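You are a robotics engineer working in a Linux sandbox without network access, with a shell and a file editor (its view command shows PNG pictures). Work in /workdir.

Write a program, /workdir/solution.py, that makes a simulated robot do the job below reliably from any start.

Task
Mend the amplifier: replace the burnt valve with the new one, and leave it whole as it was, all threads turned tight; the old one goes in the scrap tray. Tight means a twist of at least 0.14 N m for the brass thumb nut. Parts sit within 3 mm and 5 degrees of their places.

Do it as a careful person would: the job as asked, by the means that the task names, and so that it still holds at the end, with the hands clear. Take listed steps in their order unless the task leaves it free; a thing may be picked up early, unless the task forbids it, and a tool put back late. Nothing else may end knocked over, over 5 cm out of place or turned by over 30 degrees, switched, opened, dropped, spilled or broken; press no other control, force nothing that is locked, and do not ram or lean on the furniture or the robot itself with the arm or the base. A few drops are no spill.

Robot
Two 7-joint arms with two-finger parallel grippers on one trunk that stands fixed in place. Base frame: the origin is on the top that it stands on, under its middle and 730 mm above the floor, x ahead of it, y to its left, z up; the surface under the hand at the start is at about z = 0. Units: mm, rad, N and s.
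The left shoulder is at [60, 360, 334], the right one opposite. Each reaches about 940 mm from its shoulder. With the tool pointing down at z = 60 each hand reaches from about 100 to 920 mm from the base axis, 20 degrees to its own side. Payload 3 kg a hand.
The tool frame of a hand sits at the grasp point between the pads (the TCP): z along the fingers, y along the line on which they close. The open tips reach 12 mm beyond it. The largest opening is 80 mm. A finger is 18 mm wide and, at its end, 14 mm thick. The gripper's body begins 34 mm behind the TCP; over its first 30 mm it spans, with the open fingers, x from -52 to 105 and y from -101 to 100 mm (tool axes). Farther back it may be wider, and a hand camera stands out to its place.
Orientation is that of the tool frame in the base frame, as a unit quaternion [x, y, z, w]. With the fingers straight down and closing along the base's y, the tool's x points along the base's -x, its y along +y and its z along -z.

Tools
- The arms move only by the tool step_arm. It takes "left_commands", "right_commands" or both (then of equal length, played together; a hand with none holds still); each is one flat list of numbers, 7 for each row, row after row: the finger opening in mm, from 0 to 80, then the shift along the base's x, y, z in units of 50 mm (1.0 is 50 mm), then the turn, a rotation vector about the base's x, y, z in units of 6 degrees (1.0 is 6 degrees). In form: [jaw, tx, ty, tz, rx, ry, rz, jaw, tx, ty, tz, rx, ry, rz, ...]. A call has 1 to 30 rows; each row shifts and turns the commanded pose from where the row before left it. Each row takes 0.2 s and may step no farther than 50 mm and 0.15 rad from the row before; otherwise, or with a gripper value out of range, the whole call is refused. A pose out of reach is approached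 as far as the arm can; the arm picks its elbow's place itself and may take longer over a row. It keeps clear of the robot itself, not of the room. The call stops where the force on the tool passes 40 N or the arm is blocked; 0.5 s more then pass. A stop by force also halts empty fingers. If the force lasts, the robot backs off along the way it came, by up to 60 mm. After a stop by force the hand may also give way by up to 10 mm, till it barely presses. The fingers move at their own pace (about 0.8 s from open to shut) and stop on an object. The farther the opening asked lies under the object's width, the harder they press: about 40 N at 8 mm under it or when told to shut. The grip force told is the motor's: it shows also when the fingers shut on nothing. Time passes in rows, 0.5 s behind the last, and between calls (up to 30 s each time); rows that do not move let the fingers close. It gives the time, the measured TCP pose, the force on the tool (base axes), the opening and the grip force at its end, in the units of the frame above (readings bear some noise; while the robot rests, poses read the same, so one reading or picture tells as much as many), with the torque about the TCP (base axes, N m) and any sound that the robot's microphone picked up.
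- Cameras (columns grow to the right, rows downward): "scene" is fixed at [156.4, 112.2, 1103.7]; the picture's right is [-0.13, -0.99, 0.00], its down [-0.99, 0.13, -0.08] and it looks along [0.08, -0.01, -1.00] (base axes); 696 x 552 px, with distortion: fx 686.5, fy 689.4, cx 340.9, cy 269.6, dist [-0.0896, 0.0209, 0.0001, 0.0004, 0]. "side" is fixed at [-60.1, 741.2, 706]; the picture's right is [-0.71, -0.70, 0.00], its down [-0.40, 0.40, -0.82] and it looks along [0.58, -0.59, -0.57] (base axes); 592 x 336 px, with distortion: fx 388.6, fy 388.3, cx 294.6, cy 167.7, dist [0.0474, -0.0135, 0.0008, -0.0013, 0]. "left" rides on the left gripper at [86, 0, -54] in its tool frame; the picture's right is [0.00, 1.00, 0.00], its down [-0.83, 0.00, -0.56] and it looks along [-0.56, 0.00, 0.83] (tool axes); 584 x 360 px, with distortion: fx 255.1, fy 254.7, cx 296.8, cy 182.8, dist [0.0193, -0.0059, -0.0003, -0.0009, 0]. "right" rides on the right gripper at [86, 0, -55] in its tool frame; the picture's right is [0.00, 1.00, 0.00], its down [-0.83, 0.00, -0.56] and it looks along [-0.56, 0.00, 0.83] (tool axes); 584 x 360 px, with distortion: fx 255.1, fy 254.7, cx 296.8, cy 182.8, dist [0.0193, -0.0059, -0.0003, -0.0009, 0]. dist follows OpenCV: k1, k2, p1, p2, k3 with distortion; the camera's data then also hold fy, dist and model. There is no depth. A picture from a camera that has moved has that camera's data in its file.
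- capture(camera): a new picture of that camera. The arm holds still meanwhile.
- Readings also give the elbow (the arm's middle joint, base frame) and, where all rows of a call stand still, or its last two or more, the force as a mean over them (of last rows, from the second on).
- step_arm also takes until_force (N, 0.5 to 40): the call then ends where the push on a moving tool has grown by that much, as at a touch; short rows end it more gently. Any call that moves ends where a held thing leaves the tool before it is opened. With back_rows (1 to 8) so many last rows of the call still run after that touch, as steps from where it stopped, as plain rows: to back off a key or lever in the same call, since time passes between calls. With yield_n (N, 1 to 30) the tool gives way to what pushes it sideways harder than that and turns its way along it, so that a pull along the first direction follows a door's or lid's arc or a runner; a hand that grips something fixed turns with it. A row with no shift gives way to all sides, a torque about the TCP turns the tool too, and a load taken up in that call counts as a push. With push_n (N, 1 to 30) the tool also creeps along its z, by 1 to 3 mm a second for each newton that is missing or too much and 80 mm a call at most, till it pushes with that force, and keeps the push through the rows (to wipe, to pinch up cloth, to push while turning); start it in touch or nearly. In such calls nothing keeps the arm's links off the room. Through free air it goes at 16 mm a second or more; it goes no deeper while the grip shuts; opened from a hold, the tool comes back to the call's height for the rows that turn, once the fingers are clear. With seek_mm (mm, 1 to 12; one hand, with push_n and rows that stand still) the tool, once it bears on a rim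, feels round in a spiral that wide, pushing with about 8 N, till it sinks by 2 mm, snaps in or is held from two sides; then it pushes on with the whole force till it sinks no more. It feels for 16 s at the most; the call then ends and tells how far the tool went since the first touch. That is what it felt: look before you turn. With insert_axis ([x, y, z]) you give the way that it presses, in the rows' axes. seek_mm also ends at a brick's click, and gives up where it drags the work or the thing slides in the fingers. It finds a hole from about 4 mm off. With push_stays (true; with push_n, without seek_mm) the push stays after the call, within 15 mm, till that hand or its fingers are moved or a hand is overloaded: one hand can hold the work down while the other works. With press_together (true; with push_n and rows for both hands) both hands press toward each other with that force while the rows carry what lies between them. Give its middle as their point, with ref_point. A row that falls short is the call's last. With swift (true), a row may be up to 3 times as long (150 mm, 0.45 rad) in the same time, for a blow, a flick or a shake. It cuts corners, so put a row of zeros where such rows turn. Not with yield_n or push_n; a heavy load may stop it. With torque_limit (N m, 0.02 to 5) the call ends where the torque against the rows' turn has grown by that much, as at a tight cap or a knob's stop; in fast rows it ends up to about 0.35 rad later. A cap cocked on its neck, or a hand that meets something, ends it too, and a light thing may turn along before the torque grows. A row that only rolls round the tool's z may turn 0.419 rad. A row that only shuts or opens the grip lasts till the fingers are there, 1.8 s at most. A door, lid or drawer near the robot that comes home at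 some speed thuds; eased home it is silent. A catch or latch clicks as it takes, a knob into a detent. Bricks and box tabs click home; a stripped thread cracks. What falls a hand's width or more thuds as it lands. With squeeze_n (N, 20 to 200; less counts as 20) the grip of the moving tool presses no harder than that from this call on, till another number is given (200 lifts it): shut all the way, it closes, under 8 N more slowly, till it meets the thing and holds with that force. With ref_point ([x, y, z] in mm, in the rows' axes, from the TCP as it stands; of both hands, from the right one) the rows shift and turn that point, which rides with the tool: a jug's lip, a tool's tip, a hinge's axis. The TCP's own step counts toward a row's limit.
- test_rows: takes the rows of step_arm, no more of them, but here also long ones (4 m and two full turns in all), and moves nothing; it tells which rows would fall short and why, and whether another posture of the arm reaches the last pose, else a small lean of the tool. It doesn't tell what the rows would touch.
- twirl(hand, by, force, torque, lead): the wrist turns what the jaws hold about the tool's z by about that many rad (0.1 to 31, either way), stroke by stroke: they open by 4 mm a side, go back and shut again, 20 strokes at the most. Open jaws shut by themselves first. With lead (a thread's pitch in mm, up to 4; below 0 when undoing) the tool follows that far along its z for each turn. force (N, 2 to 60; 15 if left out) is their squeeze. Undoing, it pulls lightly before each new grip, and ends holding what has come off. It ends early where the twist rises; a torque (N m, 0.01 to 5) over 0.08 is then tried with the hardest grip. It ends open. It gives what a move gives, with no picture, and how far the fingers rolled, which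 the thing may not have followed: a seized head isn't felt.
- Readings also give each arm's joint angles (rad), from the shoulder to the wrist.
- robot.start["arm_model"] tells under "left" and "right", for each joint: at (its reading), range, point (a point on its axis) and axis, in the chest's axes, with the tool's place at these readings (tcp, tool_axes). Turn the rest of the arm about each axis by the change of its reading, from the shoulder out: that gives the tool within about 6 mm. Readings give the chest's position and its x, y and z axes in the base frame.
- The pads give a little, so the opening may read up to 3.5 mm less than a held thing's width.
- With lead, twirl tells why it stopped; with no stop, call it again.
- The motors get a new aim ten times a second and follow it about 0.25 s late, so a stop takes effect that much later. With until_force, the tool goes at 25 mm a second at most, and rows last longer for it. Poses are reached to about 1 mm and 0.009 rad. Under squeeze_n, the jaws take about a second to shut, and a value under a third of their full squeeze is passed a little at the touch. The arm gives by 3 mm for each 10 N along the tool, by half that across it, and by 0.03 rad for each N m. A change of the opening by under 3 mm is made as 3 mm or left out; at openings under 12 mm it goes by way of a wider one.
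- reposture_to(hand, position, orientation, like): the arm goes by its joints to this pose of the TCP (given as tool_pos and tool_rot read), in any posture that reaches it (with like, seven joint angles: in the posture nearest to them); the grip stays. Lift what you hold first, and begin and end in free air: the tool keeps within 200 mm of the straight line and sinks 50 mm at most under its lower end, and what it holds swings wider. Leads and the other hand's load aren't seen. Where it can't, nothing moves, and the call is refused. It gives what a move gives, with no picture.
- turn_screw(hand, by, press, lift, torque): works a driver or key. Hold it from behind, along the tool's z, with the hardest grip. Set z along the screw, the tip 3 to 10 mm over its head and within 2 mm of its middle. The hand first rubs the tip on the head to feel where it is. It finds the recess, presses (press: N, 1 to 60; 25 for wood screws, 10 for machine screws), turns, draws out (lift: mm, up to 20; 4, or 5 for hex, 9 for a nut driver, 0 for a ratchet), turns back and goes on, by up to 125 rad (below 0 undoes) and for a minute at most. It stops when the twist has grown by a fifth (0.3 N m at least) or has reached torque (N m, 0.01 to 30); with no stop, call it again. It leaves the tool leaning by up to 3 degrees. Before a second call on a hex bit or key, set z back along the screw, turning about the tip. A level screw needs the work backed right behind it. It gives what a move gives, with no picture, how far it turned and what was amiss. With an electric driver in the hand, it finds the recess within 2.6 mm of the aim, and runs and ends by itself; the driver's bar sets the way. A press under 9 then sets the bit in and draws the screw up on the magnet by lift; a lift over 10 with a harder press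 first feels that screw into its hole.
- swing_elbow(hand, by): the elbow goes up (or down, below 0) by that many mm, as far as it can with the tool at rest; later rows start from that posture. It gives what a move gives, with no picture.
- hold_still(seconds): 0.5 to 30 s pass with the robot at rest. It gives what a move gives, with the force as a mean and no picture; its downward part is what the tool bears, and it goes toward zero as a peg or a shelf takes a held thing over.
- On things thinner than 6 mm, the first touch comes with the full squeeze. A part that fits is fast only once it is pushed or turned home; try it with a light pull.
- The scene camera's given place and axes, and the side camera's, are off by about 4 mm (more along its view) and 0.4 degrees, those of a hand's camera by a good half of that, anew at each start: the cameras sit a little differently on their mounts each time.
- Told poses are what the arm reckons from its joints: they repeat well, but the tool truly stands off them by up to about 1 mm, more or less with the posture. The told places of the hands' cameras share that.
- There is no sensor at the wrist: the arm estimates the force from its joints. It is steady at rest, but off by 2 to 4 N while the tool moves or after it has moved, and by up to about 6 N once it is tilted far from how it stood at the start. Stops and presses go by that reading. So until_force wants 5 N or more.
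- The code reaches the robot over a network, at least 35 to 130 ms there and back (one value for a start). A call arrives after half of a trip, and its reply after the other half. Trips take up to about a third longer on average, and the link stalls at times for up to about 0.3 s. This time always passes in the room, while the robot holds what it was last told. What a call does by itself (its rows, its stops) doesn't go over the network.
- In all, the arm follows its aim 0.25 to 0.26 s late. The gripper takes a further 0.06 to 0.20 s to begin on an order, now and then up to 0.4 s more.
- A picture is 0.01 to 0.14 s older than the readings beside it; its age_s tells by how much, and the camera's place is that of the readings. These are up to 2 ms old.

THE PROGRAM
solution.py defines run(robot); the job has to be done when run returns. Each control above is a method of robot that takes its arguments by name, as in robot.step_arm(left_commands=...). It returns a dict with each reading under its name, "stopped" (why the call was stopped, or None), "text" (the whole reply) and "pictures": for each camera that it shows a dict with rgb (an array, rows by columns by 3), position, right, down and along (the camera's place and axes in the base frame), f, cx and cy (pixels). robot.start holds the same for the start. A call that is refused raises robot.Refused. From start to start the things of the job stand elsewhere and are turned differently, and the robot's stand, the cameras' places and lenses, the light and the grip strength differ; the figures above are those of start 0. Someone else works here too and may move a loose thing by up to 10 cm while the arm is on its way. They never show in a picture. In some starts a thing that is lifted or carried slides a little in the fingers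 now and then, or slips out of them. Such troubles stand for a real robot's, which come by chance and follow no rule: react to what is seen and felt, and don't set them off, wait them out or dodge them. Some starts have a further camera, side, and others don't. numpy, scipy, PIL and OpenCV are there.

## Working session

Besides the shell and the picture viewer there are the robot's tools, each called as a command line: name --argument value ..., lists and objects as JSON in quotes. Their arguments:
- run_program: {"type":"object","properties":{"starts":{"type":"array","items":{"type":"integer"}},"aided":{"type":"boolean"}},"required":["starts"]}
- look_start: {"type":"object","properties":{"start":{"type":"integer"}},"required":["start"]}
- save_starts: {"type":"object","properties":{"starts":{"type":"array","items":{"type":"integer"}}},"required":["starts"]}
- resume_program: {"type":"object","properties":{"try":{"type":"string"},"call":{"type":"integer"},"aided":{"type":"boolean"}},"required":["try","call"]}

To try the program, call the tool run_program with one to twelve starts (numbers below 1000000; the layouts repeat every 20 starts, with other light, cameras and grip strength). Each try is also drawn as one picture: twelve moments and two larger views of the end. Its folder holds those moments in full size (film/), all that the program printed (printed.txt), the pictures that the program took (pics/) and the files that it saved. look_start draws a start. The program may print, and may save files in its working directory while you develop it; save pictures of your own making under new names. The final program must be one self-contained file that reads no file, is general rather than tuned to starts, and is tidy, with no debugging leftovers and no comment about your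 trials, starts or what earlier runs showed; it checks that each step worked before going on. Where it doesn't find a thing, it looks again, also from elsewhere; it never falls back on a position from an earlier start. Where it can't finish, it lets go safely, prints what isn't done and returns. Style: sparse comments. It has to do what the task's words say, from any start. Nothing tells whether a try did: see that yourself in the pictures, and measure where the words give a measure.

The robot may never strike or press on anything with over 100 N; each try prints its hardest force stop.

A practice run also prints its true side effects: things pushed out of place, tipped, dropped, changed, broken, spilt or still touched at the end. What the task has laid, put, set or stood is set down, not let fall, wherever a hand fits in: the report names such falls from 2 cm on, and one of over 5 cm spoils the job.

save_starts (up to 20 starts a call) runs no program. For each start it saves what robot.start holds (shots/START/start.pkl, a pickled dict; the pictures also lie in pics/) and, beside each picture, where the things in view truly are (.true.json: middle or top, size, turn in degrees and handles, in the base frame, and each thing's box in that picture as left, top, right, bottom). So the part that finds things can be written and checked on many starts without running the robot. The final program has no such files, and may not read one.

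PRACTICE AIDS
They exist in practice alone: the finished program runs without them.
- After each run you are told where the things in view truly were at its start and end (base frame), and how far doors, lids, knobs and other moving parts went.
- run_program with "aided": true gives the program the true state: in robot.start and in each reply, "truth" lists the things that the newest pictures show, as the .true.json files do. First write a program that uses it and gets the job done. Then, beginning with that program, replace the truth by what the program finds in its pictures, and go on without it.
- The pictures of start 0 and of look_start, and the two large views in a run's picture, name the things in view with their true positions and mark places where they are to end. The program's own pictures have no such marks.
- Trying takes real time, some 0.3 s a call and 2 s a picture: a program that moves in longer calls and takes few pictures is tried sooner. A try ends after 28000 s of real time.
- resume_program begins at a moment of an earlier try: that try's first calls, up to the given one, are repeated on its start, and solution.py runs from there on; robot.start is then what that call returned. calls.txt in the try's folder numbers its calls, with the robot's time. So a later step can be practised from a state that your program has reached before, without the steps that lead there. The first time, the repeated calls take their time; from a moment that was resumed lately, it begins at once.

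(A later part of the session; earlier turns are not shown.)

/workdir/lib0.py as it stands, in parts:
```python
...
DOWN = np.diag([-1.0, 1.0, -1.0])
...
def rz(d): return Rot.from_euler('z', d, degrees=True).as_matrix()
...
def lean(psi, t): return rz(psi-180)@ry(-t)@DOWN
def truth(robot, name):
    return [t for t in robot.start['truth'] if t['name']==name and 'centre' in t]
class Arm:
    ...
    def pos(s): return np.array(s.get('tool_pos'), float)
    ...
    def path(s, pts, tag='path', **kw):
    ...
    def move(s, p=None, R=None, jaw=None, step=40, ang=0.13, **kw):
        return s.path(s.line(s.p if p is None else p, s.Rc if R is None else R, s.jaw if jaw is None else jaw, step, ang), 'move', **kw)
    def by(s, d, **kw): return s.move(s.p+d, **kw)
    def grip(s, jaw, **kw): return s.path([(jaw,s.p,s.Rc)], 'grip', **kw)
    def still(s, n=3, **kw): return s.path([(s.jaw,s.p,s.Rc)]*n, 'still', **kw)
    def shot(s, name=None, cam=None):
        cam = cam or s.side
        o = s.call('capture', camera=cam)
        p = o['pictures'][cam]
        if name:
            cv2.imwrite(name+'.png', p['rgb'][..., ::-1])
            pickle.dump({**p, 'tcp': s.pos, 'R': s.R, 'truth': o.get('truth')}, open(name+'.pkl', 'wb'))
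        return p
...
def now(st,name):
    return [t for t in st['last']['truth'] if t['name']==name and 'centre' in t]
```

```bash
cd /workdir; cat >> lib0.py <<'EOF'
def over(s,phi,t=36): return lean(180-s*(90-phi),t)@rz(180)
def roll(arm,nut,R,sense,cycles):
    v=R[:,1]; u=-R[:,2]*[1,1,0]; u/=np.linalg.norm(u); c=nut+2*u
    arm.move(nut,R,jaw=32); arm.grip(24)
    pts=[(24,c-sense*np.cross(Z,v)*7,R)]
    for cyc in range(cycles):
        for sg in (1,-1):
            d=-sg*v; tang=sense*np.cross(Z,sg*v)
            pts+=[(24,c-tang*7+d*3.7,R),(24,c+tang*7+d*3.7,R)]
    arm.path(pts+[(24,pts[-1][1]-d*3.7,R),(24,nut,R)],'roll')
EOF
cat > body.py <<'EOF'
def run(robot):
    st = {'last': dict(robot.start)}
    L, Rr = Arm(robot,'left',st), Arm(robot,'right',st)
    c = np.array(truth(robot,'valve cage')[0]['centre']); y0=c[1]
    def nuts(): print('NUT',[(t['centre'],t['yaw']) for t in now(st,'brass thumb nut')])
    for arm, other, s in ((Rr,L,1),(L,Rr,-1)):
        other.move([400,s*480,420], DOWN)
        nut = np.array([c[0]+.3,y0+s*124,80.5])
        arm.move([400,y0,330], DOWN)
        arm.move(nut+[0,0,150], over(s,35)); arm.shot(f'n{s}_150')
        arm.move(nut+[0,0,40], over(s,35),jaw=32); arm.shot(f'n{s}_40')
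        arm.move(nut+[0,0,15], over(s,35)); arm.shot(f'n{s}_15')
        a,b=(20,50) if s>0 else (50,20)
        arm.move(nut, over(s,35), step=8); arm.shot(f'n{s}_0')
        arm.move(nut, over(s,a)); arm.shot(f'n{s}_a')
        arm.grip(0,squeeze_n=35); arm.move(nut, over(s,b),ang=.07); arm.shot(f'n{s}_b'); nuts()
        for it in range(9):
            roll(arm,nut,over(s,25),1,5 if it<4 else 2); nut[2]=min(84.5,nut[2]+.9)
            arm.shot(f'r{s}_{it}'); nuts()
            if it>=3:
                arm.grip(0,squeeze_n=25); z0=arm.pos[2]; arm.by(Z*3)
                if arm.pos[2]-z0>2: break
                arm.move(nut)
        arm.shot(f'h{s}_0'); zz=z0
        arm.by(Z*20); arm.shot(f'h{s}_20')
        u=-arm.Rc[:,2]*[1,1,0]; u/=np.linalg.norm(u)
        arm.by(u*20); arm.shot(f'h{s}_20b')
        arm.by(Z*40)
        arm.move(arm.p*[0,1,1]+[240,0,0])
        spot=np.array([240,y0-20-(s<0)*70,zz-68+10])
        R=lean(90 if s>0 else 270,36)@rz(180)
        arm.move(spot+Z*130,R); arm.move(spot+Z*15); arm.move(spot-Z*3,until_force=5,step=5); arm.grip(40); arm.by(Z*30); arm.shot(f'p{s}'); nuts()
        arm.by(Z*200); arm.move([400,y0,350],DOWN,jaw=80)
    L.move([400,480,420], DOWN)
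    R=rz(90)@DOWN
    Rr.move([400,y0,350],DOWN); Rr.move([c[0],y0,260],R,jaw=40); Rr.shot('c0'); Rr.move([c[0],y0,200]); Rr.shot('c1'); Rr.move([c[0],y0,171],step=10); Rr.shot('c2')
    Rr.grip(0,squeeze_n=200); Rr.shot('c3'); Rr.by(Z*20,step=5); Rr.still(); Rr.by(Z*85,step=15); Rr.shot('c4'); Rr.shot('c4s','side')
    Rr.move([400,y0-290,276],step=25); Rr.move([560,y0-370,276],step=25);Rr.move([560,y0-370,135],step=25); Rr.move([560,y0-370,116],until_force=6,step=5); Rr.grip(40); Rr.by(Z*60); Rr.shot('c5')
    Rr.move([400,-400,400],DOWN)
    L.move([400,y0,330],DOWN); L.shot('b0')
    L.move([400,y0+56,220]); L.shot('b1')
    L.move([352,y0+56,190]); L.shot('b2')
    L.move([352,y0+56,150]); L.shot('b3')
EOF
cat lib0.py body.py > solution.py
```

```text
(no output)
```

run_program --starts '[0]' --aided true

```text
start 0: the program ran to its end; ended at 246 s after 198 calls; force stops 4, the hardest at 46 N; side effects: valve cage is still touched; picture: runs/010_start0/film.png
truly, at the start (base frame, mm): valve cage middle [352.0, 125.0, 117.0], turned -90.0 degrees; new valve middle [389.0, 397.0, 25.0], turned -123.0 degrees; output valve middle [352.0, 125.0, 93.0], turned -90.0 degrees; rectifier valve middle [352.0, 69.0, 90.0], turned -90.0 degrees; valve shield middle [352.0, 181.0, 98.0], turned -90.0 degrees; brass thumb nut middle [352.0, 249.0, 70.0], turned -90.0 degrees; brass thumb nut middle [352.0, 1.0, 70.0], turned -90.0 degrees; scrap tray top [439.0, -165.0, 14.0], turned -90.0 degrees; leaflet middle [604.0, 125.0, 143.0], turned -90.0 degrees; scrap tray middle [439.0, -165.0, 24.0], turned -90.0 degrees; amplifier chassis middle [385.0, 125.0, 66.0], turned -90.0 degrees
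truly, at the end (base frame, mm): valve cage middle [345.0, 119.0, 117.0], turned -87.0 degrees; new valve middle [389.0, 397.0, 25.0], turned -123.0 degrees; output valve middle [345.0, 118.0, 93.0], turned -87.0 degrees; rectifier valve middle [347.0, 62.0, 90.0], turned -87.0 degrees; valve shield middle [342.0, 174.0, 98.0], turned -87.0 degrees; brass thumb nut middle [313.0, 230.0, 67.0], turned -2.0 degrees; brass thumb nut middle [350.0, -6.0, 73.0], turned 166.0 degrees; burnt valve middle [342.0, 174.0, 87.0], turned -87.0 degrees; amplifier chassis middle [378.0, 120.0, 66.0], turned -87.0 degrees; blue job board middle [440.0, 125.0, 13.0], turned -90.0 degrees; leaflet middle [604.0, 125.0, 143.0], turned -90.0 degrees; scrap tray middle [440.0, -165.0, 24.0], turned -90.0 degrees
t at 46 N']
228.2 r move cmd [ 400. -165.  276.] at [316.9 -75.6 269.2] rerr 109.99 F [0.2, 1.4, 2.1] T [0.01, 0.24, 0.01] op 0.0 31.0 j [ 0.67 -0.6   0.16  2.98 -0.66  0.28 -2.  ] ['stops so far: 3, the hardest at 46 N']
230.4 r move cmd [ 560. -245.  276.] at [ 477.6 -156.1  268.5] rerr 109.85 F [0.0, -1.3, 2.8] T [0.17, 0.25, 0.09] op 0.0 31.5 j [ 0.55 -0.28 -0.22  2.77 -0.73  0.08 -2.39] ['stops so far: 3, the hardest at 46 N']
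232.3 r move cmd [ 560. -245.  135.] at [ 477.1 -155.6  128.5] rerr 109.90 F [0.9, 1.4, 3.0] T [0.17, 0.28, 0.0] op 0.0 31.5 j [-0.08  0.2   0.41  2.44 -2.46  0.09 -0.67] ['stops so far: 3, the hardest at 46 N']
233.7 r move cmd [ 560. -245.  116.] at [ 477.1 -155.   108.6] rerr 109.90 F [0.4, 1.0, 2.7] T [0.28, 0.02, 0.22] op 0.0 31.2 j [-0.09  0.26  0.43  2.43 -2.51  0.14 -0.63] ['stops so far: 3, the hardest at 46 N']
234.8 r grip cmd [ 560. -245.  116.] at [ 477.1 -154.9  108.5] rerr 109.90 F [0.2, 0.9, 2.7] T [0.28, -0.01, 0.22] op 39.9 0.0 j [-0.09  0.26  0.43  2.43 -2.51  0.14 -0.63] ['stops so far: 3, the hardest at 46 N']
235.8 r move cmd [ 560. -245.  176.] at [ 476.2 -155.9  168.4] rerr 109.74 F [2.1, 1.4, 1.0] T [0.01, 0.22, -0.04] op 39.9 0.0 j [-0.02  0.08  0.32  2.48 -2.24 -0.   -0.89] ['stops so far: 3, the hardest at 46 N']
239.8 r move cmd [ 400. -400.  400.] at [ 318.1 -311.   393.1] rerr 109.96 F [2.4, 0.6, 1.6] T [-0.05, 0.13, -0.16] op 39.9 0.2 j [ 0.26 -1.    0.26  2.77 -0.37  1.41 -1.38] ['stops so far: 3, the hardest at 46 N']
242.4 l move cmd [400. 125. 330.] at [399.3 124.5 330.1] rerr 0.28 F [-0.3, -0.7, -1.4] T [0.09, 0.09, 0.08] op 80.0 0.0 j [ 0.19 -0.44  0.39  2.5   0.18  1.06  0.46] ['stops so far: 3, the hardest at 46 N']
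244.0 l move cmd [400. 181. 220.] at [399.5 181.  219.8] rerr 0.34 F [-0.5, -1.0, -0.1] T [0.11, -0.06, 0.2] op 80.0 0.1 j [ 0.15 -0.34  0.35  2.74  0.18  0.73  0.36] ['stops so far: 3, the hardest at 46 N']
245.1 l move cmd [352. 181. 190.] at [351.2 180.8 190.1] rerr 0.38 F [3.3, -0.6, -1.8] T [0.21, 0.39, 0.17] op 80.0 0.0 j [ 0.22 -0.4   0.38  2.89  0.25  0.64  0.38] ['stops so far: 3, the hardest at 46 N']
246.0 l move cmd [352.5 180.3 186.4] at [352.5 180.3 186.4] rerr 0.00 F [1.2, -1.9, -1.0] T [0.17, 0.11, 0.11] op 80.0 0.1 j [ 0.22 -0.39  0.39  2.88  0.25  0.62  0.38] ['stops so far: 4, the hardest at 46 N', 'stopped in row 1 (left hand): the force on the tool passed its limit at 40 N (the readings are from after the stop); the commanded pose is now the measured one']
```

```bash
cd /workdir; d=$(ls -d runs/* | tail -1); echo $d; grep -E "NUT|stopped|sound" $d/printed.txt | sed -E 's/ +/ /g' | cut -c1-250; python3 - <<EOF
import re,numpy as np
for l in open('$d/printed.txt'):
    m=re.search(r'cmd \[(.*?)\] at \[(.*?)\] rerr (\S+) F \[(.*?)\]',l)
    if m:
        a,b,f=[np.array(m[i].replace(',',' ').split(),float) for i in (1,2,4)]
        if np.linalg.norm(a-b)>2.2 or float(m[3])>1 or np.linalg.norm(f)>8: print(re.sub(' +',' ',l.strip())[:210])
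EOF
```

```text
runs/010_start0
NUT [([353.0, 249.0, 70.0], -60.0), ([353.0, 1.0, 70.0], -90.0)]
NUT [([353.0, 249.0, 71.0], -59.0), ([353.0, 1.0, 70.0], -90.0)]
NUT [([353.0, 249.0, 72.0], -72.0), ([353.0, 1.0, 70.0], -90.0)]
NUT [([353.0, 249.0, 72.0], -68.0), ([353.0, 1.0, 70.0], -90.0)]
NUT [([353.0, 249.0, 73.0], -65.0), ([353.0, 1.0, 70.0], -90.0)]
NUT [([353.0, 249.0, 74.0], 85.0), ([353.0, 1.0, 70.0], -90.0)]
NUT [([353.0, 249.0, 74.0], -115.0), ([353.0, 1.0, 70.0], -90.0)]
NUT [([353.0, 249.0, 74.0], 22.0), ([353.0, 1.0, 70.0], -90.0)]
NUT [([353.0, 249.0, 75.0], 154.0), ([353.0, 1.0, 70.0], -90.0)]
NUT [([353.0, 249.0, 75.0], -9.0), ([353.0, 1.0, 70.0], -90.0)]
91.0 r move cmd [320.7 217.7 157.1] at [320.7 217.7 157.1] rerr 0.00 F [-6.0, -1.0, -2.5] T [0.17, -0.03, -0.04] op 21.0 23.6 j [ 0.98 0.82 0.39 1.33 -0.57 1.61 -0.38] ['stops so far: 1, the hardest at 46 N', 'stopped in row 4 (right hand): the force
91.9 r move cmd [317.7 215.3 157.9] at [317.7 215.3 157.9] rerr 0.00 F [0.2, 2.6, 0.8] T [-0.16, -0.1, 0.06] op 21.0 23.4 j [ 0.97 0.78 0.39 1.39 -0.58 1.56 -0.36] ['stops so far: 2, the hardest at 46 N', 'stopped in row 2 (right hand): the force on 
92.9 r move cmd [317.53 215.06 157.61] at [317. 215.2 157.8] rerr 0.20 F [1.0, 1.8, 1.6] T [0.16, 0.04, -0.11] op 21.0 23.1 j [ 0.98 0.78 0.39 1.39 -0.58 1.56 -0.36] ['stops so far: 2, the hardest at 46 N', "stopped in row 2 (right hand): the force o
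NUT [([313.0, 228.0, 67.0], -1.0), ([354.0, -7.0, 70.0], -87.0)]
109.4 l move cmd [352. -1.2 157.3] at [352. -1.2 157.3] rerr 0.00 F [-1.9, -2.6, 5.1] T [0.15, 0.09, 0.34] op 31.9 0.3 j [ 0.4 0.28 0.69 2.28 -0.8 1.17 -0.56] ['stops so far: 3, the hardest at 46 N', 'stopped in row 3 (left hand): the force on the to
NUT [([313.0, 229.0, 67.0], -1.0), ([352.0, -6.0, 70.0], -49.0)]
NUT [([313.0, 229.0, 67.0], -2.0), ([352.0, -6.0, 70.0], 140.0)]
NUT [([313.0, 229.0, 67.0], -2.0), ([352.0, -6.0, 71.0], -74.0)]
NUT [([313.0, 230.0, 67.0], -2.0), ([352.0, -6.0, 71.0], 136.0)]
NUT [([313.0, 230.0, 67.0], -2.0), ([351.0, -6.0, 72.0], -11.0)]
NUT [([313.0, 230.0, 67.0], -2.0), ([351.0, -6.0, 72.0], 62.0)]
NUT [([313.0, 230.0, 67.0], -2.0), ([351.0, -6.0, 72.0], 143.0)]
167.9 l move cmd [356.8 8. 87.7] at [356.8 8. 87.7] rerr 0.00 F [-1.7, 1.0, 3.5] T [0.02, -0.09, 0.02] op 0.0 30.8 j [ 0.5 0.45 0.53 2.23 -0.83 1.13 -0.35] ['stops so far: 3, the hardest at 46 N', 'stopped in row 1 (left hand): the held thing left th
NUT [([313.0, 230.0, 67.0], -2.0), ([351.0, -6.0, 72.0], -81.0)]
NUT [([313.0, 230.0, 67.0], -2.0), ([351.0, -6.0, 73.0], 45.0)]
NUT [([313.0, 230.0, 67.0], -2.0), ([351.0, -6.0, 73.0], 156.0)]
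194.2 l move cmd [352.4 1.4 103.9] at [352.4 1.4 103.9] rerr 0.00 F [-3.0, -0.3, 0.6] T [0.05, -0.22, -0.02] op 7.6 0.1 j [ 0.51 0.41 0.55 2.23 -0.79 1.14 -0.39] ['stops so far: 3, the hardest at 46 N', 'stopped in row 1 (left hand): the held thing l
200.7 l move cmd [240. 35. 41.] at [239.6 34.7 41. ] rerr 0.20 F [-3.1, -1.5, 1.7] T [-0.01, -0.17, 0.11] op 0.0 8.6 j [ 0.59 0.48 0.54 2.36 -0.56 1.05 0.04] ['stops so far: 3, the hardest at 46 N', "stopped in row 2 (left hand): the force on the too
NUT [([313.0, 230.0, 67.0], -2.0), ([350.0, -6.0, 73.0], 166.0)]
246.0 l move cmd [352.5 180.3 186.4] at [352.5 180.3 186.4] rerr 0.00 F [1.2, -1.9, -1.0] T [0.17, 0.11, 0.11] op 80.0 0.1 j [ 0.22 -0.39 0.39 2.88 0.25 0.62 0.38] ['stops so far: 4, the hardest at 46 N', 'stopped in row 1 (left hand): the force on t
47.2 r move cmd [352.3 249. 86.2] at [352.6 248.7 83.1] rerr 0.28 F [-1.5, -1.6, -5.7] T [0.13, -0.01, -0.03] op 20.8 22.7 j [ 1.02 1.07 0.38 1.09 -0.72 1.59 -0.51]
55.0 r move cmd [352.3 249. 87.1] at [352.7 248.7 84.1] rerr 0.26 F [-2.1, 1.4, -5.4] T [-0.1, -0.24, -0.07] op 20.8 23.3 j [ 1.02 1.06 0.38 1.09 -0.72 1.59 -0.52]
62.7 r move cmd [352.3 249. 87.5] at [352.9 248.5 84.1] rerr 0.23 F [-1.8, 0.6, -5.0] T [-0.07, 0.11, -0.15] op 21.0 22.8 j [ 1.03 1.06 0.37 1.08 -0.71 1.59 -0.52]
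70.3 r move cmd [352.3 249. 87.5] at [352.3 249.2 84.6] rerr 0.36 F [-1.6, -0.3, -4.3] T [-0.05, 0.05, -0.09] op 20.8 22.8 j [ 1.03 1.07 0.36 1.08 -0.7 1.6 -0.52]
78.0 r move cmd [352.3 249. 87.5] at [352.6 249.2 84.1] rerr 0.11 F [-1.8, -0.4, -5.6] T [0.18, 0.02, -0.06] op 21.0 22.7 j [ 1.03 1.06 0.35 1.09 -0.7 1.58 -0.52]
89.8 r move cmd [240. 267.13 147.5 ] at [331.3 268.1 148. ] rerr 0.17 F [0.4, 0.8, 0.9] T [0.06, -0.11, -0.02] op 20.8 22.7 j [ 1.09 1.02 0.36 1. -0.66 1.71 -0.55] ['right hand out of reach, approached as far a
96.1 r move cmd [317.53 215.06 387.61] at [317. 215.2 343.1] rerr 0.20 F [-0.1, 0.4, -0.3] T [0.09, -0.04, -0.13] op 39.9 0.0 j [ 1.01 0.63 0.41 1.16 -0.54 1.9 -0.5 ] ['right hand out of reach, approached as fa
97.4 r move cmd [400. 125. 350.] at [317. 215.3 343. ] rerr 110.20 F [0.0, 0.4, 0.0] T [0.09, -0.03, -0.13] op 79.8 0.0 j [ 1.01 0.63 0.41 1.16 -0.54 1.91 -0.5 ] ['right hand out of reach, approached as far as 
101.2 r move cmd [ 400. -480. 420.] at [ 316.5 -390.2 412.7] rerr 109.95 F [0.9, 1.0, 0.4] T [0.0, -0.04, 0.06] op 79.8 0.0 j [ 0.54 -1.12 -0.14 2.77 -0.7 1.58 -1.35] ['stops so far: 2, the hardest at 46 N']
110.4 l move cmd [352.3 1. 95.5] at [351.8 -2. 98.1] rerr 0.35 F [-3.4, -7.9, 10.8] T [0.07, 0.02, 0.28] op 31.5 0.1 j [ 0.44 0.42 0.62 2.27 -0.93 1.1 -0.43] ['stops so far: 3, the hardest at 46 N']
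111.5 l move cmd [352.3 1. 80.5] at [352.4 -1.8 83. ] rerr 0.39 F [0.2, -7.6, 10.0] T [0.18, 0.2, 0.33] op 31.5 0.0 j [ 0.46 0.46 0.61 2.26 -0.96 1.09 -0.4 ] ['stops so far: 3, the hardest at 46 N']
112.7 l move cmd [352.3 1. 80.5] at [349.5 -3.8 81.1] rerr 0.87 F [-5.5, -16.0, 1.9] T [0.2, 0.11, 0.59] op 32.1 0.4 j [ 0.45 0.42 0.61 2.34 -1.13 0.98 -0.49] ['stops so far: 3, the hardest at 46 N']
114.2 l grip cmd [352.3 1. 80.5] at [355.1 -4.4 81.9] rerr 1.24 F [8.6, -19.9, 4.1] T [-0.12, -0.02, 0.27] op 20.8 31.2 j [ 0.44 0.41 0.6 2.34 -1.14 0.97 -0.5 ] ['stops so far: 3, the hardest at 46 N']
116.3 l move cmd [352.3 1. 80.5] at [353.5 -3.5 81.9] rerr 0.84 F [1.6, -15.0, 6.3] T [-0.1, -0.13, 0.1] op 20.8 31.1 j [ 0.47 0.5 0.59 2.18 -0.82 1.17 -0.29] ['stops so far: 3, the hardest at 46 N']
119.5 l grip cmd [352.3 1. 80.5] at [354.5 2.1 80.2] rerr 0.40 F [1.6, -3.3, 0.8] T [0.02, -0.26, 0.12] op 24.4 2.7 j [ 0.46 0.49 0.58 2.21 -0.87 1.14 -0.33] ['stops so far: 3, the hardest at 46 N']
148.3 l grip cmd [352.3 1. 83.2] at [354.9 1.6 83.3] rerr 0.61 F [3.1, -3.7, 5.7] T [-0.09, -0.2, 0.14] op 19.7 22.7 j [ 0.51 0.47 0.54 2.21 -0.84 1.13 -0.34] ['stops so far: 3, the hardest at 46 N']
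149.5 l move cmd [352.3 1. 86.2] at [355.6 3.1 84.8] rerr 0.62 F [6.8, -1.2, -1.1] T [-0.09, -0.2, 0.19] op 18.3 23.4 j [ 0.5 0.47 0.55 2.21 -0.84 1.13 -0.34] ['stops so far: 3, the hardest at 46 N']
150.3 l move cmd [352.3 1. 84.1] at [355.6 3.1 84.8] rerr 0.62 F [5.8, 0.6, 4.6] T [-0.1, -0.16, 0.18] op 18.3 23.4 j [ 0.5 0.47 0.55 2.21 -0.84 1.13 -0.34] ['stops so far: 3, the hardest at 46 N']
151.7 l move cmd [352.3 1. 84.1] at [355.9 2.5 85.1] rerr 0.61 F [-0.1, -1.9, 2.5] T [-0.2, -0.07, 0.07] op 31.9 0.0 j [ 0.5 0.47 0.54 2.21 -0.84 1.13 -0.34] ['stops so far: 3, the hardest at 46 N']
153.3 l grip cmd [352.3 1. 84.1] at [355.6 3.4 85. ] rerr 0.78 F [-0.9, 0.4, 1.9] T [-0.17, 0.06, 0.14] op 23.1 0.0 j [ 0.5 0.46 0.54 2.22 -0.84 1.13 -0.34] ['stops so far: 3, the hardest at 46 N']
157.3 l grip cmd [352.3 1. 84.1] at [354.6 1.3 83.9] rerr 0.58 F [2.8, -1.9, 2.5] T [-0.05, -0.21, 0.21] op 20.6 22.8 j [ 0.51 0.47 0.54 2.21 -0.84 1.13 -0.34] ['stops so far: 3, the hardest at 46 N']
158.1 l move cmd [352.3 1. 87.1] at [354.6 1.3 83.9] rerr 0.40 F [4.9, -5.5, -7.5] T [-0.02, -0.2, 0.2] op 20.6 22.6 j [ 0.51 0.47 0.54 2.21 -0.84 1.13 -0.34] ['stops so far: 3, the hardest at 46 N']
158.8 l move cmd [352.3 1. 84.5] at [354.6 1.3 83.9] rerr 0.40 F [4.0, -3.8, 0.2] T [0.01, -0.16, 0.18] op 20.6 22.6 j [ 0.51 0.47 0.54 2.21 -0.84 1.13 -0.34] ['stops so far: 3, the hardest at 46 N']
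160.2 l move cmd [352.3 1. 84.5] at [354.6 1.3 83.8] rerr 0.40 F [-2.5, -0.4, -0.4] T [0.04, -0.19, 0.12] op 32.3 0.0 j [ 0.51 0.47 0.54 2.21 -0.84 1.13 -0.35] ['stops so far: 3, the hardest at 46 N']
161.2 l grip cmd [352.3 1. 84.5] at [354.6 1.3 83.8] rerr 0.40 F [-2.4, -0.4, -0.4] T [0.03, -0.18, 0.13] op 24.4 0.1 j [ 0.51 0.47 0.54 2.21 -0.84 1.13 -0.35] ['stops so far: 3, the hardest at 46 N']
165.2 l grip cmd [352.3 1. 84.5] at [354.7 2.2 84.8] rerr 0.62 F [7.2, -3.1, 1.6] T [-0.06, -0.17, 0.17] op 18.9 22.4 j [ 0.51 0.46 0.54 2.22 -0.84 1.12 -0.35] ['stops so far: 3, the hardest at 46 N']
166.0 l move cmd [352.3 1. 87.5] at [355.2 2.8 86.1] rerr 0.44 F [6.3, -4.6, -4.3] T [0.12, -0.28, 0.17] op 18.3 20.3 j [ 0.51 0.46 0.54 2.22 -0.83 1.12 -0.35] ['stops so far: 3, the hardest at 46 N']
175.5 l move cmd [352.3 1. 87.5] at [353.4 -0.3 84.8] rerr 0.52 F [4.3, -6.1, -7.6] T [-0.07, -0.18, -0.01] op 20.6 22.5 j [ 0.52 0.46 0.53 2.21 -0.83 1.13 -0.35] ['stops so far: 3, the hardest at 46 N']
184.1 l move cmd [352.3 1. 87.5] at [353.4 -0.2 85.5] rerr 0.59 F [3.8, -6.7, -5.5] T [-0.02, -0.2, 0.1] op 20.4 22.2 j [ 0.52 0.46 0.53 2.21 -0.83 1.12 -0.35] ['stops so far: 3, the hardest at 46 N']
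192.6 l move cmd [352.3 1. 87.5] at [353.7 0.5 84.7] rerr 0.49 F [3.2, -9.0, -7.3] T [0.09, -0.23, 0.14] op 20.6 23.1 j [ 0.52 0.46 0.53 2.21 -0.82 1.12 -0.36] ['stops so far: 3, the hardest at 46 N']
214.0 r move cmd [400. 125. 350.] at [316.9 215.1 342.2] rerr 109.92 F [2.1, 0.8, 0.8] T [0.08, -0.11, -0.08] op 79.8 0.1 j [ 0.97 0.64 0.47 1.16 -0.57 1.92 -0.48] ['stops so far: 3, the hardest at 46 N']
217.2 r move cmd [352. 125. 260.] at [268.7 214.6 252.8] rerr 110.14 F [1.3, 1.1, 1.1] T [0.06, 0.12, 0.07] op 39.9 0.0 j [ 0.69 0.22 0.63 2.13 -1.01 0.72 -1.39] ['stops so far: 3, the hardest at 46 N']
218.2 r move cmd [352. 125. 200.] at [268.8 214.5 192.7] rerr 109.81 F [-0.8, 1.1, 2.9] T [0.01, -0.03, 0.13] op 39.9 0.0 j [ 0.73 0.35 0.57 2.12 -1.19 0.7 -1.23] ['stops so far: 3, the hardest at 46 N']
219.5 r move cmd [352. 125. 171.] at [268.9 214.9 163.7] rerr 109.90 F [0.4, 1.4, 1.8] T [0.07, 0.13, 0.15] op 39.9 0.1 j [ 0.76 0.41 0.55 2.11 -1.27 0.69 -1.16] ['stops so far: 3, the hardest at 46 N']
220.7 r grip cmd [352. 125. 171.] at [268.9 214.8 163.7] rerr 109.90 F [0.4, 1.4, 1.6] T [0.05, 0.13, 0.15] op 0.0 30.9 j [ 0.76 0.41 0.55 2.11 -1.27 0.69 -1.16] ['stops so far: 3, the hardest at 46 N']
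222.2 r move cmd [352. 125. 191.] at [268.5 214.6 183.5] rerr 109.78 F [0.1, 0.7, 2.6] T [-0.04, 0.25, -0.19] op 0.0 31.2 j [ 0.74 0.36 0.56 2.12 -1.21 0.69 -1.21] ['stops so far: 3, the hardest at 46 N']
223.3 r still cmd [352. 125. 191.] at [268.4 214.8 184. ] rerr 109.79 F [0.1, 0.0, 2.9] T [0.04, 0.2, -0.13] op 0.0 30.2 j [ 0.74 0.36 0.57 2.12 -1.21 0.69 -1.21] ['stops so far: 3, the hardest at 46 N']
225.1 r move cmd [352. 125. 276.] at [269.1 214. 268.8] rerr 109.78 F [1.2, 1.5, 1.3] T [-0.11, -0.06, -0.06] op 0.0 30.9 j [ 0.68 0.19 0.64 2.13 -0.96 0.73 -1.43] ['stops so far: 3, the hardest at 46 N']
228.2 r move cmd [ 400. -165. 276.] at [316.9 -75.6 269.2] rerr 109.99 F [0.2, 1.4, 2.1] T [0.01, 0.24, 0.01] op 0.0 31.0 j [ 0.67 -0.6 0.16 2.98 -0.66 0.28 -2. ] ['stops so far: 3, the hardest at 46 N']
230.4 r move cmd [ 560. -245. 276.] at [ 477.6 -156.1 268.5] rerr 109.85 F [0.0, -1.3, 2.8] T [0.17, 0.25, 0.09] op 0.0 31.5 j [ 0.55 -0.28 -0.22 2.77 -0.73 0.08 -2.39] ['stops so far: 3, the hardest at 46 N']
232.3 r move cmd [ 560. -245. 135.] at [ 477.1 -155.6 128.5] rerr 109.90 F [0.9, 1.4, 3.0] T [0.17, 0.28, 0.0] op 0.0 31.5 j [-0.08 0.2 0.41 2.44 -2.46 0.09 -0.67] ['stops so far: 3, the hardest at 46 N']
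233.7 r move cmd [ 560. -245. 116.] at [ 477.1 -155. 108.6] rerr 109.90 F [0.4, 1.0, 2.7] T [0.28, 0.02, 0.22] op 0.0 31.2 j [-0.09 0.26 0.43 2.43 -2.51 0.14 -0.63] ['stops so far: 3, the hardest at 46 N']
234.8 r grip cmd [ 560. -245. 116.] at [ 477.1 -154.9 108.5] rerr 109.90 F [0.2, 0.9, 2.7] T [0.28, -0.01, 0.22] op 39.9 0.0 j [-0.09 0.26 0.43 2.43 -2.51 0.14 -0.63] ['stops so far: 3, the hardest at 46 N']
235.8 r move cmd [ 560. -245. 176.] at [ 476.2 -155.9 168.4] rerr 109.74 F [2.1, 1.4, 1.0] T [0.01, 0.22, -0.04] op 39.9 0.0 j [-0.02 0.08 0.32 2.48 -2.24 -0. -0.89] ['stops so far: 3, the hardest at 46 N']
239.8 r move cmd [ 400. -400. 400.] at [ 318.1 -311. 393.1] rerr 109.96 F [2.4, 0.6, 1.6] T [-0.05, 0.13, -0.16] op 39.9 0.2 j [ 0.26 -1. 0.26 2.77 -0.37 1.41 -1.38] ['stops so far: 3, the hardest at 46 N']
```

```bash
cd /workdir; ls; cat lib0.py; cat body.py; cat kin.py; cat geo.py; cat last.sh; cat mont.py
```

```text
body.py
geo.py
kin.py
last.sh
lib0.py
mont.py
pics
runs
shots
side.py
solution.py
srch.py
start0
v
import numpy as np, cv2, pickle
from scipy.spatial.transform import Rotation as Rot
np.set_printoptions(precision=2, suppress=True, linewidth=220)
DOWN = np.diag([-1.0, 1.0, -1.0])
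Z = np.array([0,0,1.])
def rz(d): return Rot.from_euler('z', d, degrees=True).as_matrix()
def ry(d): return Rot.from_euler('y', d, degrees=True).as_matrix()
def rx(d): return Rot.from_euler('x', d, degrees=True).as_matrix()
def lean(psi, t): return rz(psi-180)@ry(-t)@DOWN
def truth(robot, name):
    return [t for t in robot.start['truth'] if t['name']==name and 'centre' in t]
class Arm:
    def __init__(s, robot, side, st):
        s.r, s.side, s.st = robot, side, st
        s.jaw = 0.0 if s.get('grip_force')>5 else min(80,s.get('opening'))
        s.sync()
    def sync(s): s.p, s.Rc = s.pos, s.R
    def get(s, k): return s.st['last'][s.side+'_'+k]
    @property
    def pos(s): return np.array(s.get('tool_pos'), float)
    @property
    def R(s): return Rot.from_quat(s.get('tool_rot')).as_matrix()
    def call(s, name, **kw):
        o = getattr(s.r, name)(**kw)
        s.st['last'] = {**s.st['last'], **o}
        return o
    def log(s, tag, o):
        extra=[l for l in o['text'].split('\n') if not l.startswith(('left_','right_','chest','time_s','left joints','right joints'))]
        print('%.1f'%o['time_s'], s.side[0], tag, 'cmd', s.p, 'at', s.pos, 'rerr %.2f'%np.degrees(Rot.from_matrix(s.Rc@s.R.T).magnitude()), 'F', s.get('force'), 'T', s.get('torque'), 'op', s.get('opening'), s.get('grip_force'), 'j', np.array(s.get('joint angles')), extra if extra else '')
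    def path(s, pts, tag='path', **kw):
        for i in range(0, len(pts), 30):
            rows=[]; line=[(s.p,s.Rc)]
            for jaw,p,R in pts[i:i+30]:
                rows+=[jaw,*((p-s.p)/50),*(Rot.from_matrix(R@s.Rc.T).as_rotvec()/np.radians(6))]
                s.p,s.Rc,s.jaw=np.array(p,float),R,jaw; line.append((s.p,R))
            o=s.call('step_arm', **{s.side+'_commands':[float(x) for x in rows]}, **kw)
            if o['stopped']:
                if "row's line" in o['stopped']:
                    k=int(o['stopped'].split('row ')[1].split()[0].strip(':'))
                    (a,Ra),(b,Rb)=line[k-1],line[k]; d=b-a
                    if np.linalg.norm(d)>1e-6: s.p=a+d*((s.pos-a)@d)/(d@d)
                    else: s.p=a
                    s.Rc=Rb if np.allclose(Ra,Rb) else s.R
                else: s.sync()
                break
        s.log(tag,o)
        return o
    def line(s, p, R, jaw, step=40, ang=0.13, p0=None, R0=None):
        p0=s.p if p0 is None else p0; R0=s.Rc if R0 is None else R0
        d=np.asarray(p,float)-p0; w=Rot.from_matrix(R@R0.T).as_rotvec()
        n=int(max(1,np.ceil(np.linalg.norm(d)/step),np.ceil(np.linalg.norm(w)/ang)))
        return [(jaw,p0+d*k/n,Rot.from_rotvec(w*k/n).as_matrix()@R0) for k in range(1,n+1)]
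    def move(s, p=None, R=None, jaw=None, step=40, ang=0.13, **kw):
        return s.path(s.line(s.p if p is None else p, s.Rc if R is None else R, s.jaw if jaw is None else jaw, step, ang), 'move', **kw)
    def by(s, d, **kw): return s.move(s.p+d, **kw)
    def grip(s, jaw, **kw): return s.path([(jaw,s.p,s.Rc)], 'grip', **kw)
    def still(s, n=3, **kw): return s.path([(s.jaw,s.p,s.Rc)]*n, 'still', **kw)
    def shot(s, name=None, cam=None):
        cam = cam or s.side
        o = s.call('capture', camera=cam)
        p = o['pictures'][cam]
        if name:
            cv2.imwrite(name+'.png', p['rgb'][..., ::-1])
            pickle.dump({**p, 'tcp': s.pos, 'R': s.R, 'truth': o.get('truth')}, open(name+'.pkl', 'wb'))
        return p
    def look(s, target, dist, R, **kw):
        along = R@np.array([-0.562,0,0.827])
        cam = np.asarray(target,float)-dist*along
        return s.move(cam-R@np.array([86,0,-54.5]), R, **kw)
def now(st,name):
    return [t for t in st['last']['truth'] if t['name']==name and 'centre' in t]
def over(s,phi,t=36): return lean(180-s*(90-phi),t)@rz(180)
def roll(arm,nut,R,sense,cycles):
    v=R[:,1]; u=-R[:,2]*[1,1,0]; u/=np.linalg.norm(u); c=nut+2*u
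    arm.move(nut,R,jaw=32); arm.grip(24)
    pts=[(24,c-sense*np.cross(Z,v)*7,R)]
    for cyc in range(cycles):
        for sg in (1,-1):
            d=-sg*v; tang=sense*np.cross(Z,sg*v)
            pts+=[(24,c-tang*7+d*3.7,R),(24,c+tang*7+d*3.7,R)]
    arm.path(pts+[(24,pts[-1][1]-d*3.7,R),(24,nut,R)],'roll')
def run(robot):
    st = {'last': dict(robot.start)}
    L, Rr = Arm(robot,'left',st), Arm(robot,'right',st)
    c = np.array(truth(robot,'valve cage')[0]['centre']); y0=c[1]
    def nuts(): print('NUT',[(t['centre'],t['yaw']) for t in now(st,'brass thumb nut')])
    for arm, other, s in ((Rr,L,1),(L,Rr,-1)):
        other.move([400,s*480,420], DOWN)
        nut = np.array([c[0]+.3,y0+s*124,80.5])
        arm.move([400,y0,330], DOWN)
        arm.move(nut+[0,0,150], over(s,35)); arm.shot(f'n{s}_150')
        arm.move(nut+[0,0,40], over(s,35),jaw=32); arm.shot(f'n{s}_40')
        arm.move(nut+[0,0,15], over(s,35)); arm.shot(f'n{s}_15')
        a,b=(20,50) if s>0 else (50,20)
        arm.move(nut, over(s,35), step=8); arm.shot(f'n{s}_0')
        arm.move(nut, over(s,a)); arm.shot(f'n{s}_a')
        arm.grip(0,squeeze_n=35); arm.move(nut, over(s,b),ang=.07); arm.shot(f'n{s}_b'); nuts()
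        for it in range(9):
            roll(arm,nut,over(s,25),1,5 if it<4 else 2); nut[2]=min(84.5,nut[2]+.9)
            arm.shot(f'r{s}_{it}'); nuts()
            if it>=3:
                arm.grip(0,squeeze_n=25); z0=arm.pos[2]; arm.by(Z*3)
                if arm.pos[2]-z0>2: break
                arm.move(nut)
        arm.shot(f'h{s}_0'); zz=z0
        arm.by(Z*20); arm.shot(f'h{s}_20')
        u=-arm.Rc[:,2]*[1,1,0]; u/=np.linalg.norm(u)
        arm.by(u*20); arm.shot(f'h{s}_20b')
        arm.by(Z*40)
        arm.move(arm.p*[0,1,1]+[240,0,0])
        spot=np.array([240,y0-20-(s<0)*70,zz-68+10])
        R=lean(90 if s>0 else 270,36)@rz(180)
        arm.move(spot+Z*130,R); arm.move(spot+Z*15); arm.move(spot-Z*3,until_force=5,step=5); arm.grip(40); arm.by(Z*30); arm.shot(f'p{s}'); nuts()
        arm.by(Z*200); arm.move([400,y0,350],DOWN,jaw=80)
    L.move([400,480,420], DOWN)
    R=rz(90)@DOWN
    Rr.move([400,y0,350],DOWN); Rr.move([c[0],y0,260],R,jaw=40); Rr.shot('c0'); Rr.move([c[0],y0,200]); Rr.shot('c1'); Rr.move([c[0],y0,171],step=10); Rr.shot('c2')
    Rr.grip(0,squeeze_n=200); Rr.shot('c3'); Rr.by(Z*20,step=5); Rr.still(); Rr.by(Z*85,step=15); Rr.shot('c4'); Rr.shot('c4s','side')
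    Rr.move([400,y0-290,276],step=25); Rr.move([560,y0-370,276],step=25);Rr.move([560,y0-370,135],step=25); Rr.move([560,y0-370,116],until_force=6,step=5); Rr.grip(40); Rr.by(Z*60); Rr.shot('c5')
    Rr.move([400,-400,400],DOWN)
    L.move([400,y0,330],DOWN); L.shot('b0')
    L.move([400,y0+56,220]); L.shot('b1')
    L.move([352,y0+56,190]); L.shot('b2')
    L.move([352,y0+56,150]); L.shot('b3')
import numpy as np, pickle
from scipy.spatial.transform import Rotation as Rot
from scipy.optimize import least_squares
from lib0 import *
S=pickle.load(open('/workdir/shots/0/start.pkl','rb'))
def rot(a,t):
    K=np.array([[0,-a[2],a[1]],[a[2],0,-a[0]],[-a[1],a[0],0]]); return np.eye(3)+np.sin(t)*K+(1-np.cos(t))*K@K
class Kin:
    def __init__(s,side):
        m=S['arm_model'][side]; o=np.array(S['chest position'])
        s.at=np.array(m['at']); s.lo,s.hi=np.array(m['range']).T; s.pt=np.array(m['point'])+o
        s.ax=np.array(m['axis']); s.ax/=np.linalg.norm(s.ax,axis=1)[:,None]; s.tcp=np.array(m['tcp'])+o; s.R=np.array(m['tool_axes']).T
    def fk(s,q):
        R=np.eye(3);t=np.zeros(3);P=[];A=[]
        for i in range(7):
            P.append(R@s.pt[i]+t);A.append(R@s.ax[i])
            Q=rot(s.ax[i],q[i]-s.at[i]); t=t+R@(s.pt[i]-Q@s.pt[i]); R=R@Q
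        return R@s.tcp+t,R@s.R,np.array(P),np.array(A)
    def ik(s,p,R,q0,push=0.0,it=60):
        q=np.array(q0,float)
        for k in range(it):
            x,Rc,P,A=s.fk(q)
            e=np.r_[(p-x)/300,Rot.from_matrix(R@Rc.T).as_rotvec()]
            J=np.r_[np.cross(A,x-P).T/300,A.T]
            Ji=J.T@np.linalg.inv(J@J.T+1e-4*np.eye(6))
            d=Ji@e
            if push and k<it-10:
                g=np.exp(-(q-s.lo)/.2)-np.exp(-(s.hi-q)/.2)
                d+=(np.eye(7)-Ji@J)@g*push
            d*=min(1,.3/max(np.abs(d).max(),1e-9))
            q=np.clip(q+d,s.lo,s.hi)
            if not push and np.abs(e).max()<1e-4: break
        return q,np.abs(e).max()
    def margin(s,q): return np.minimum(q-s.lo,s.hi-q)
import numpy as np, cv2, pickle, json
def load(f):
    if f.endswith('.pkl'): return pickle.load(open(f,'rb'))
    p=json.load(open(f[:-4]+'.json')); p['rgb']=cv2.imread(f)[...,::-1].copy(); return p
def KR(p):
    K=np.array([[p['f'],0,p['cx']],[0,p.get('fy',p['f']),p['cy']],[0,0,1.]])
    return K,np.array([p['right'],p['down'],p['along']],float),np.array(p['position'],float),np.array(p.get('dist',np.zeros(5)),float)
def ray(p,uv):
    K,R,c,d=KR(p)
    n=cv2.undistortPoints(np.array(uv,float).reshape(-1,1,2),K,d).reshape(-1,2)
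    v=np.c_[n,np.ones(len(n))]@R
    return c,v/np.linalg.norm(v,axis=1,keepdims=True)
def onz(p,uv,z):
    c,v=ray(p,uv); return c+v*((z-c[2])/v[:,2])[:,None]
def proj(p,X):
    K,R,c,d=KR(p)
    Y=(np.array(X,float).reshape(-1,3)-c)@R.T
    return cv2.projectPoints(Y,np.zeros(3),np.zeros(3),K,d)[0].reshape(-1,2)
def tri(obs):
    A=np.zeros((3,3));b=np.zeros(3)
    for p,uv in obs:
        c,v=ray(p,uv);M=np.eye(3)-np.outer(v[0],v[0]);A+=M;b+=M@c
    X=np.linalg.solve(A,b)
    return X.round(1),[np.round(proj(p,X)[0]-uv,1) for p,uv in obs]
def ortho(p,c,half,z,res=4):
    g=np.arange(-half*res,half*res+1)/res
    X=np.stack(np.broadcast_arrays(c[0]+g[:,None],c[1]+g[None,:],z),-1)
    uv=proj(p,X).reshape(len(g),len(g),2).astype(np.float32)
    return cv2.remap(p['rgb'],uv[...,0],uv[...,1],cv2.INTER_CUBIC)
d=$(ls -d runs/* | tail -${1:-1} | head -1); echo $d; sed -E 's/ j \[[^]]*\]//; s/ +/ /g' $d/printed.txt | cut -c1-${2:-200}
import sys,cv2,numpy as np
# usage: mont.py out cols scale files...
out,cols,sc=sys.argv[1],int(sys.argv[2]),float(sys.argv[3])
ims=[]
for f in sys.argv[4:]:
    im=cv2.imread(f)
    im=cv2.resize(im,None,fx=sc,fy=sc,interpolation=cv2.INTER_CUBIC if sc>1 else cv2.INTER_AREA)
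    cv2.putText(im,'/'.join(f.split('/')[-2:])[:-4],(5,15),0,0.45,(0,255,255),1)
    ims.append(im)
h=max(i.shape[0] for i in ims);w=max(i.shape[1] for i in ims)
ims=[cv2.copyMakeBorder(i,0,h-i.shape[0],0,w-i.shape[1],0) for i in ims]
while len(ims)%cols: ims.append(np.zeros_like(ims[0]))
cv2.imwrite(out,np.vstack([np.hstack(ims[r:r+cols]) for r in range(0,len(ims),cols)]))
```

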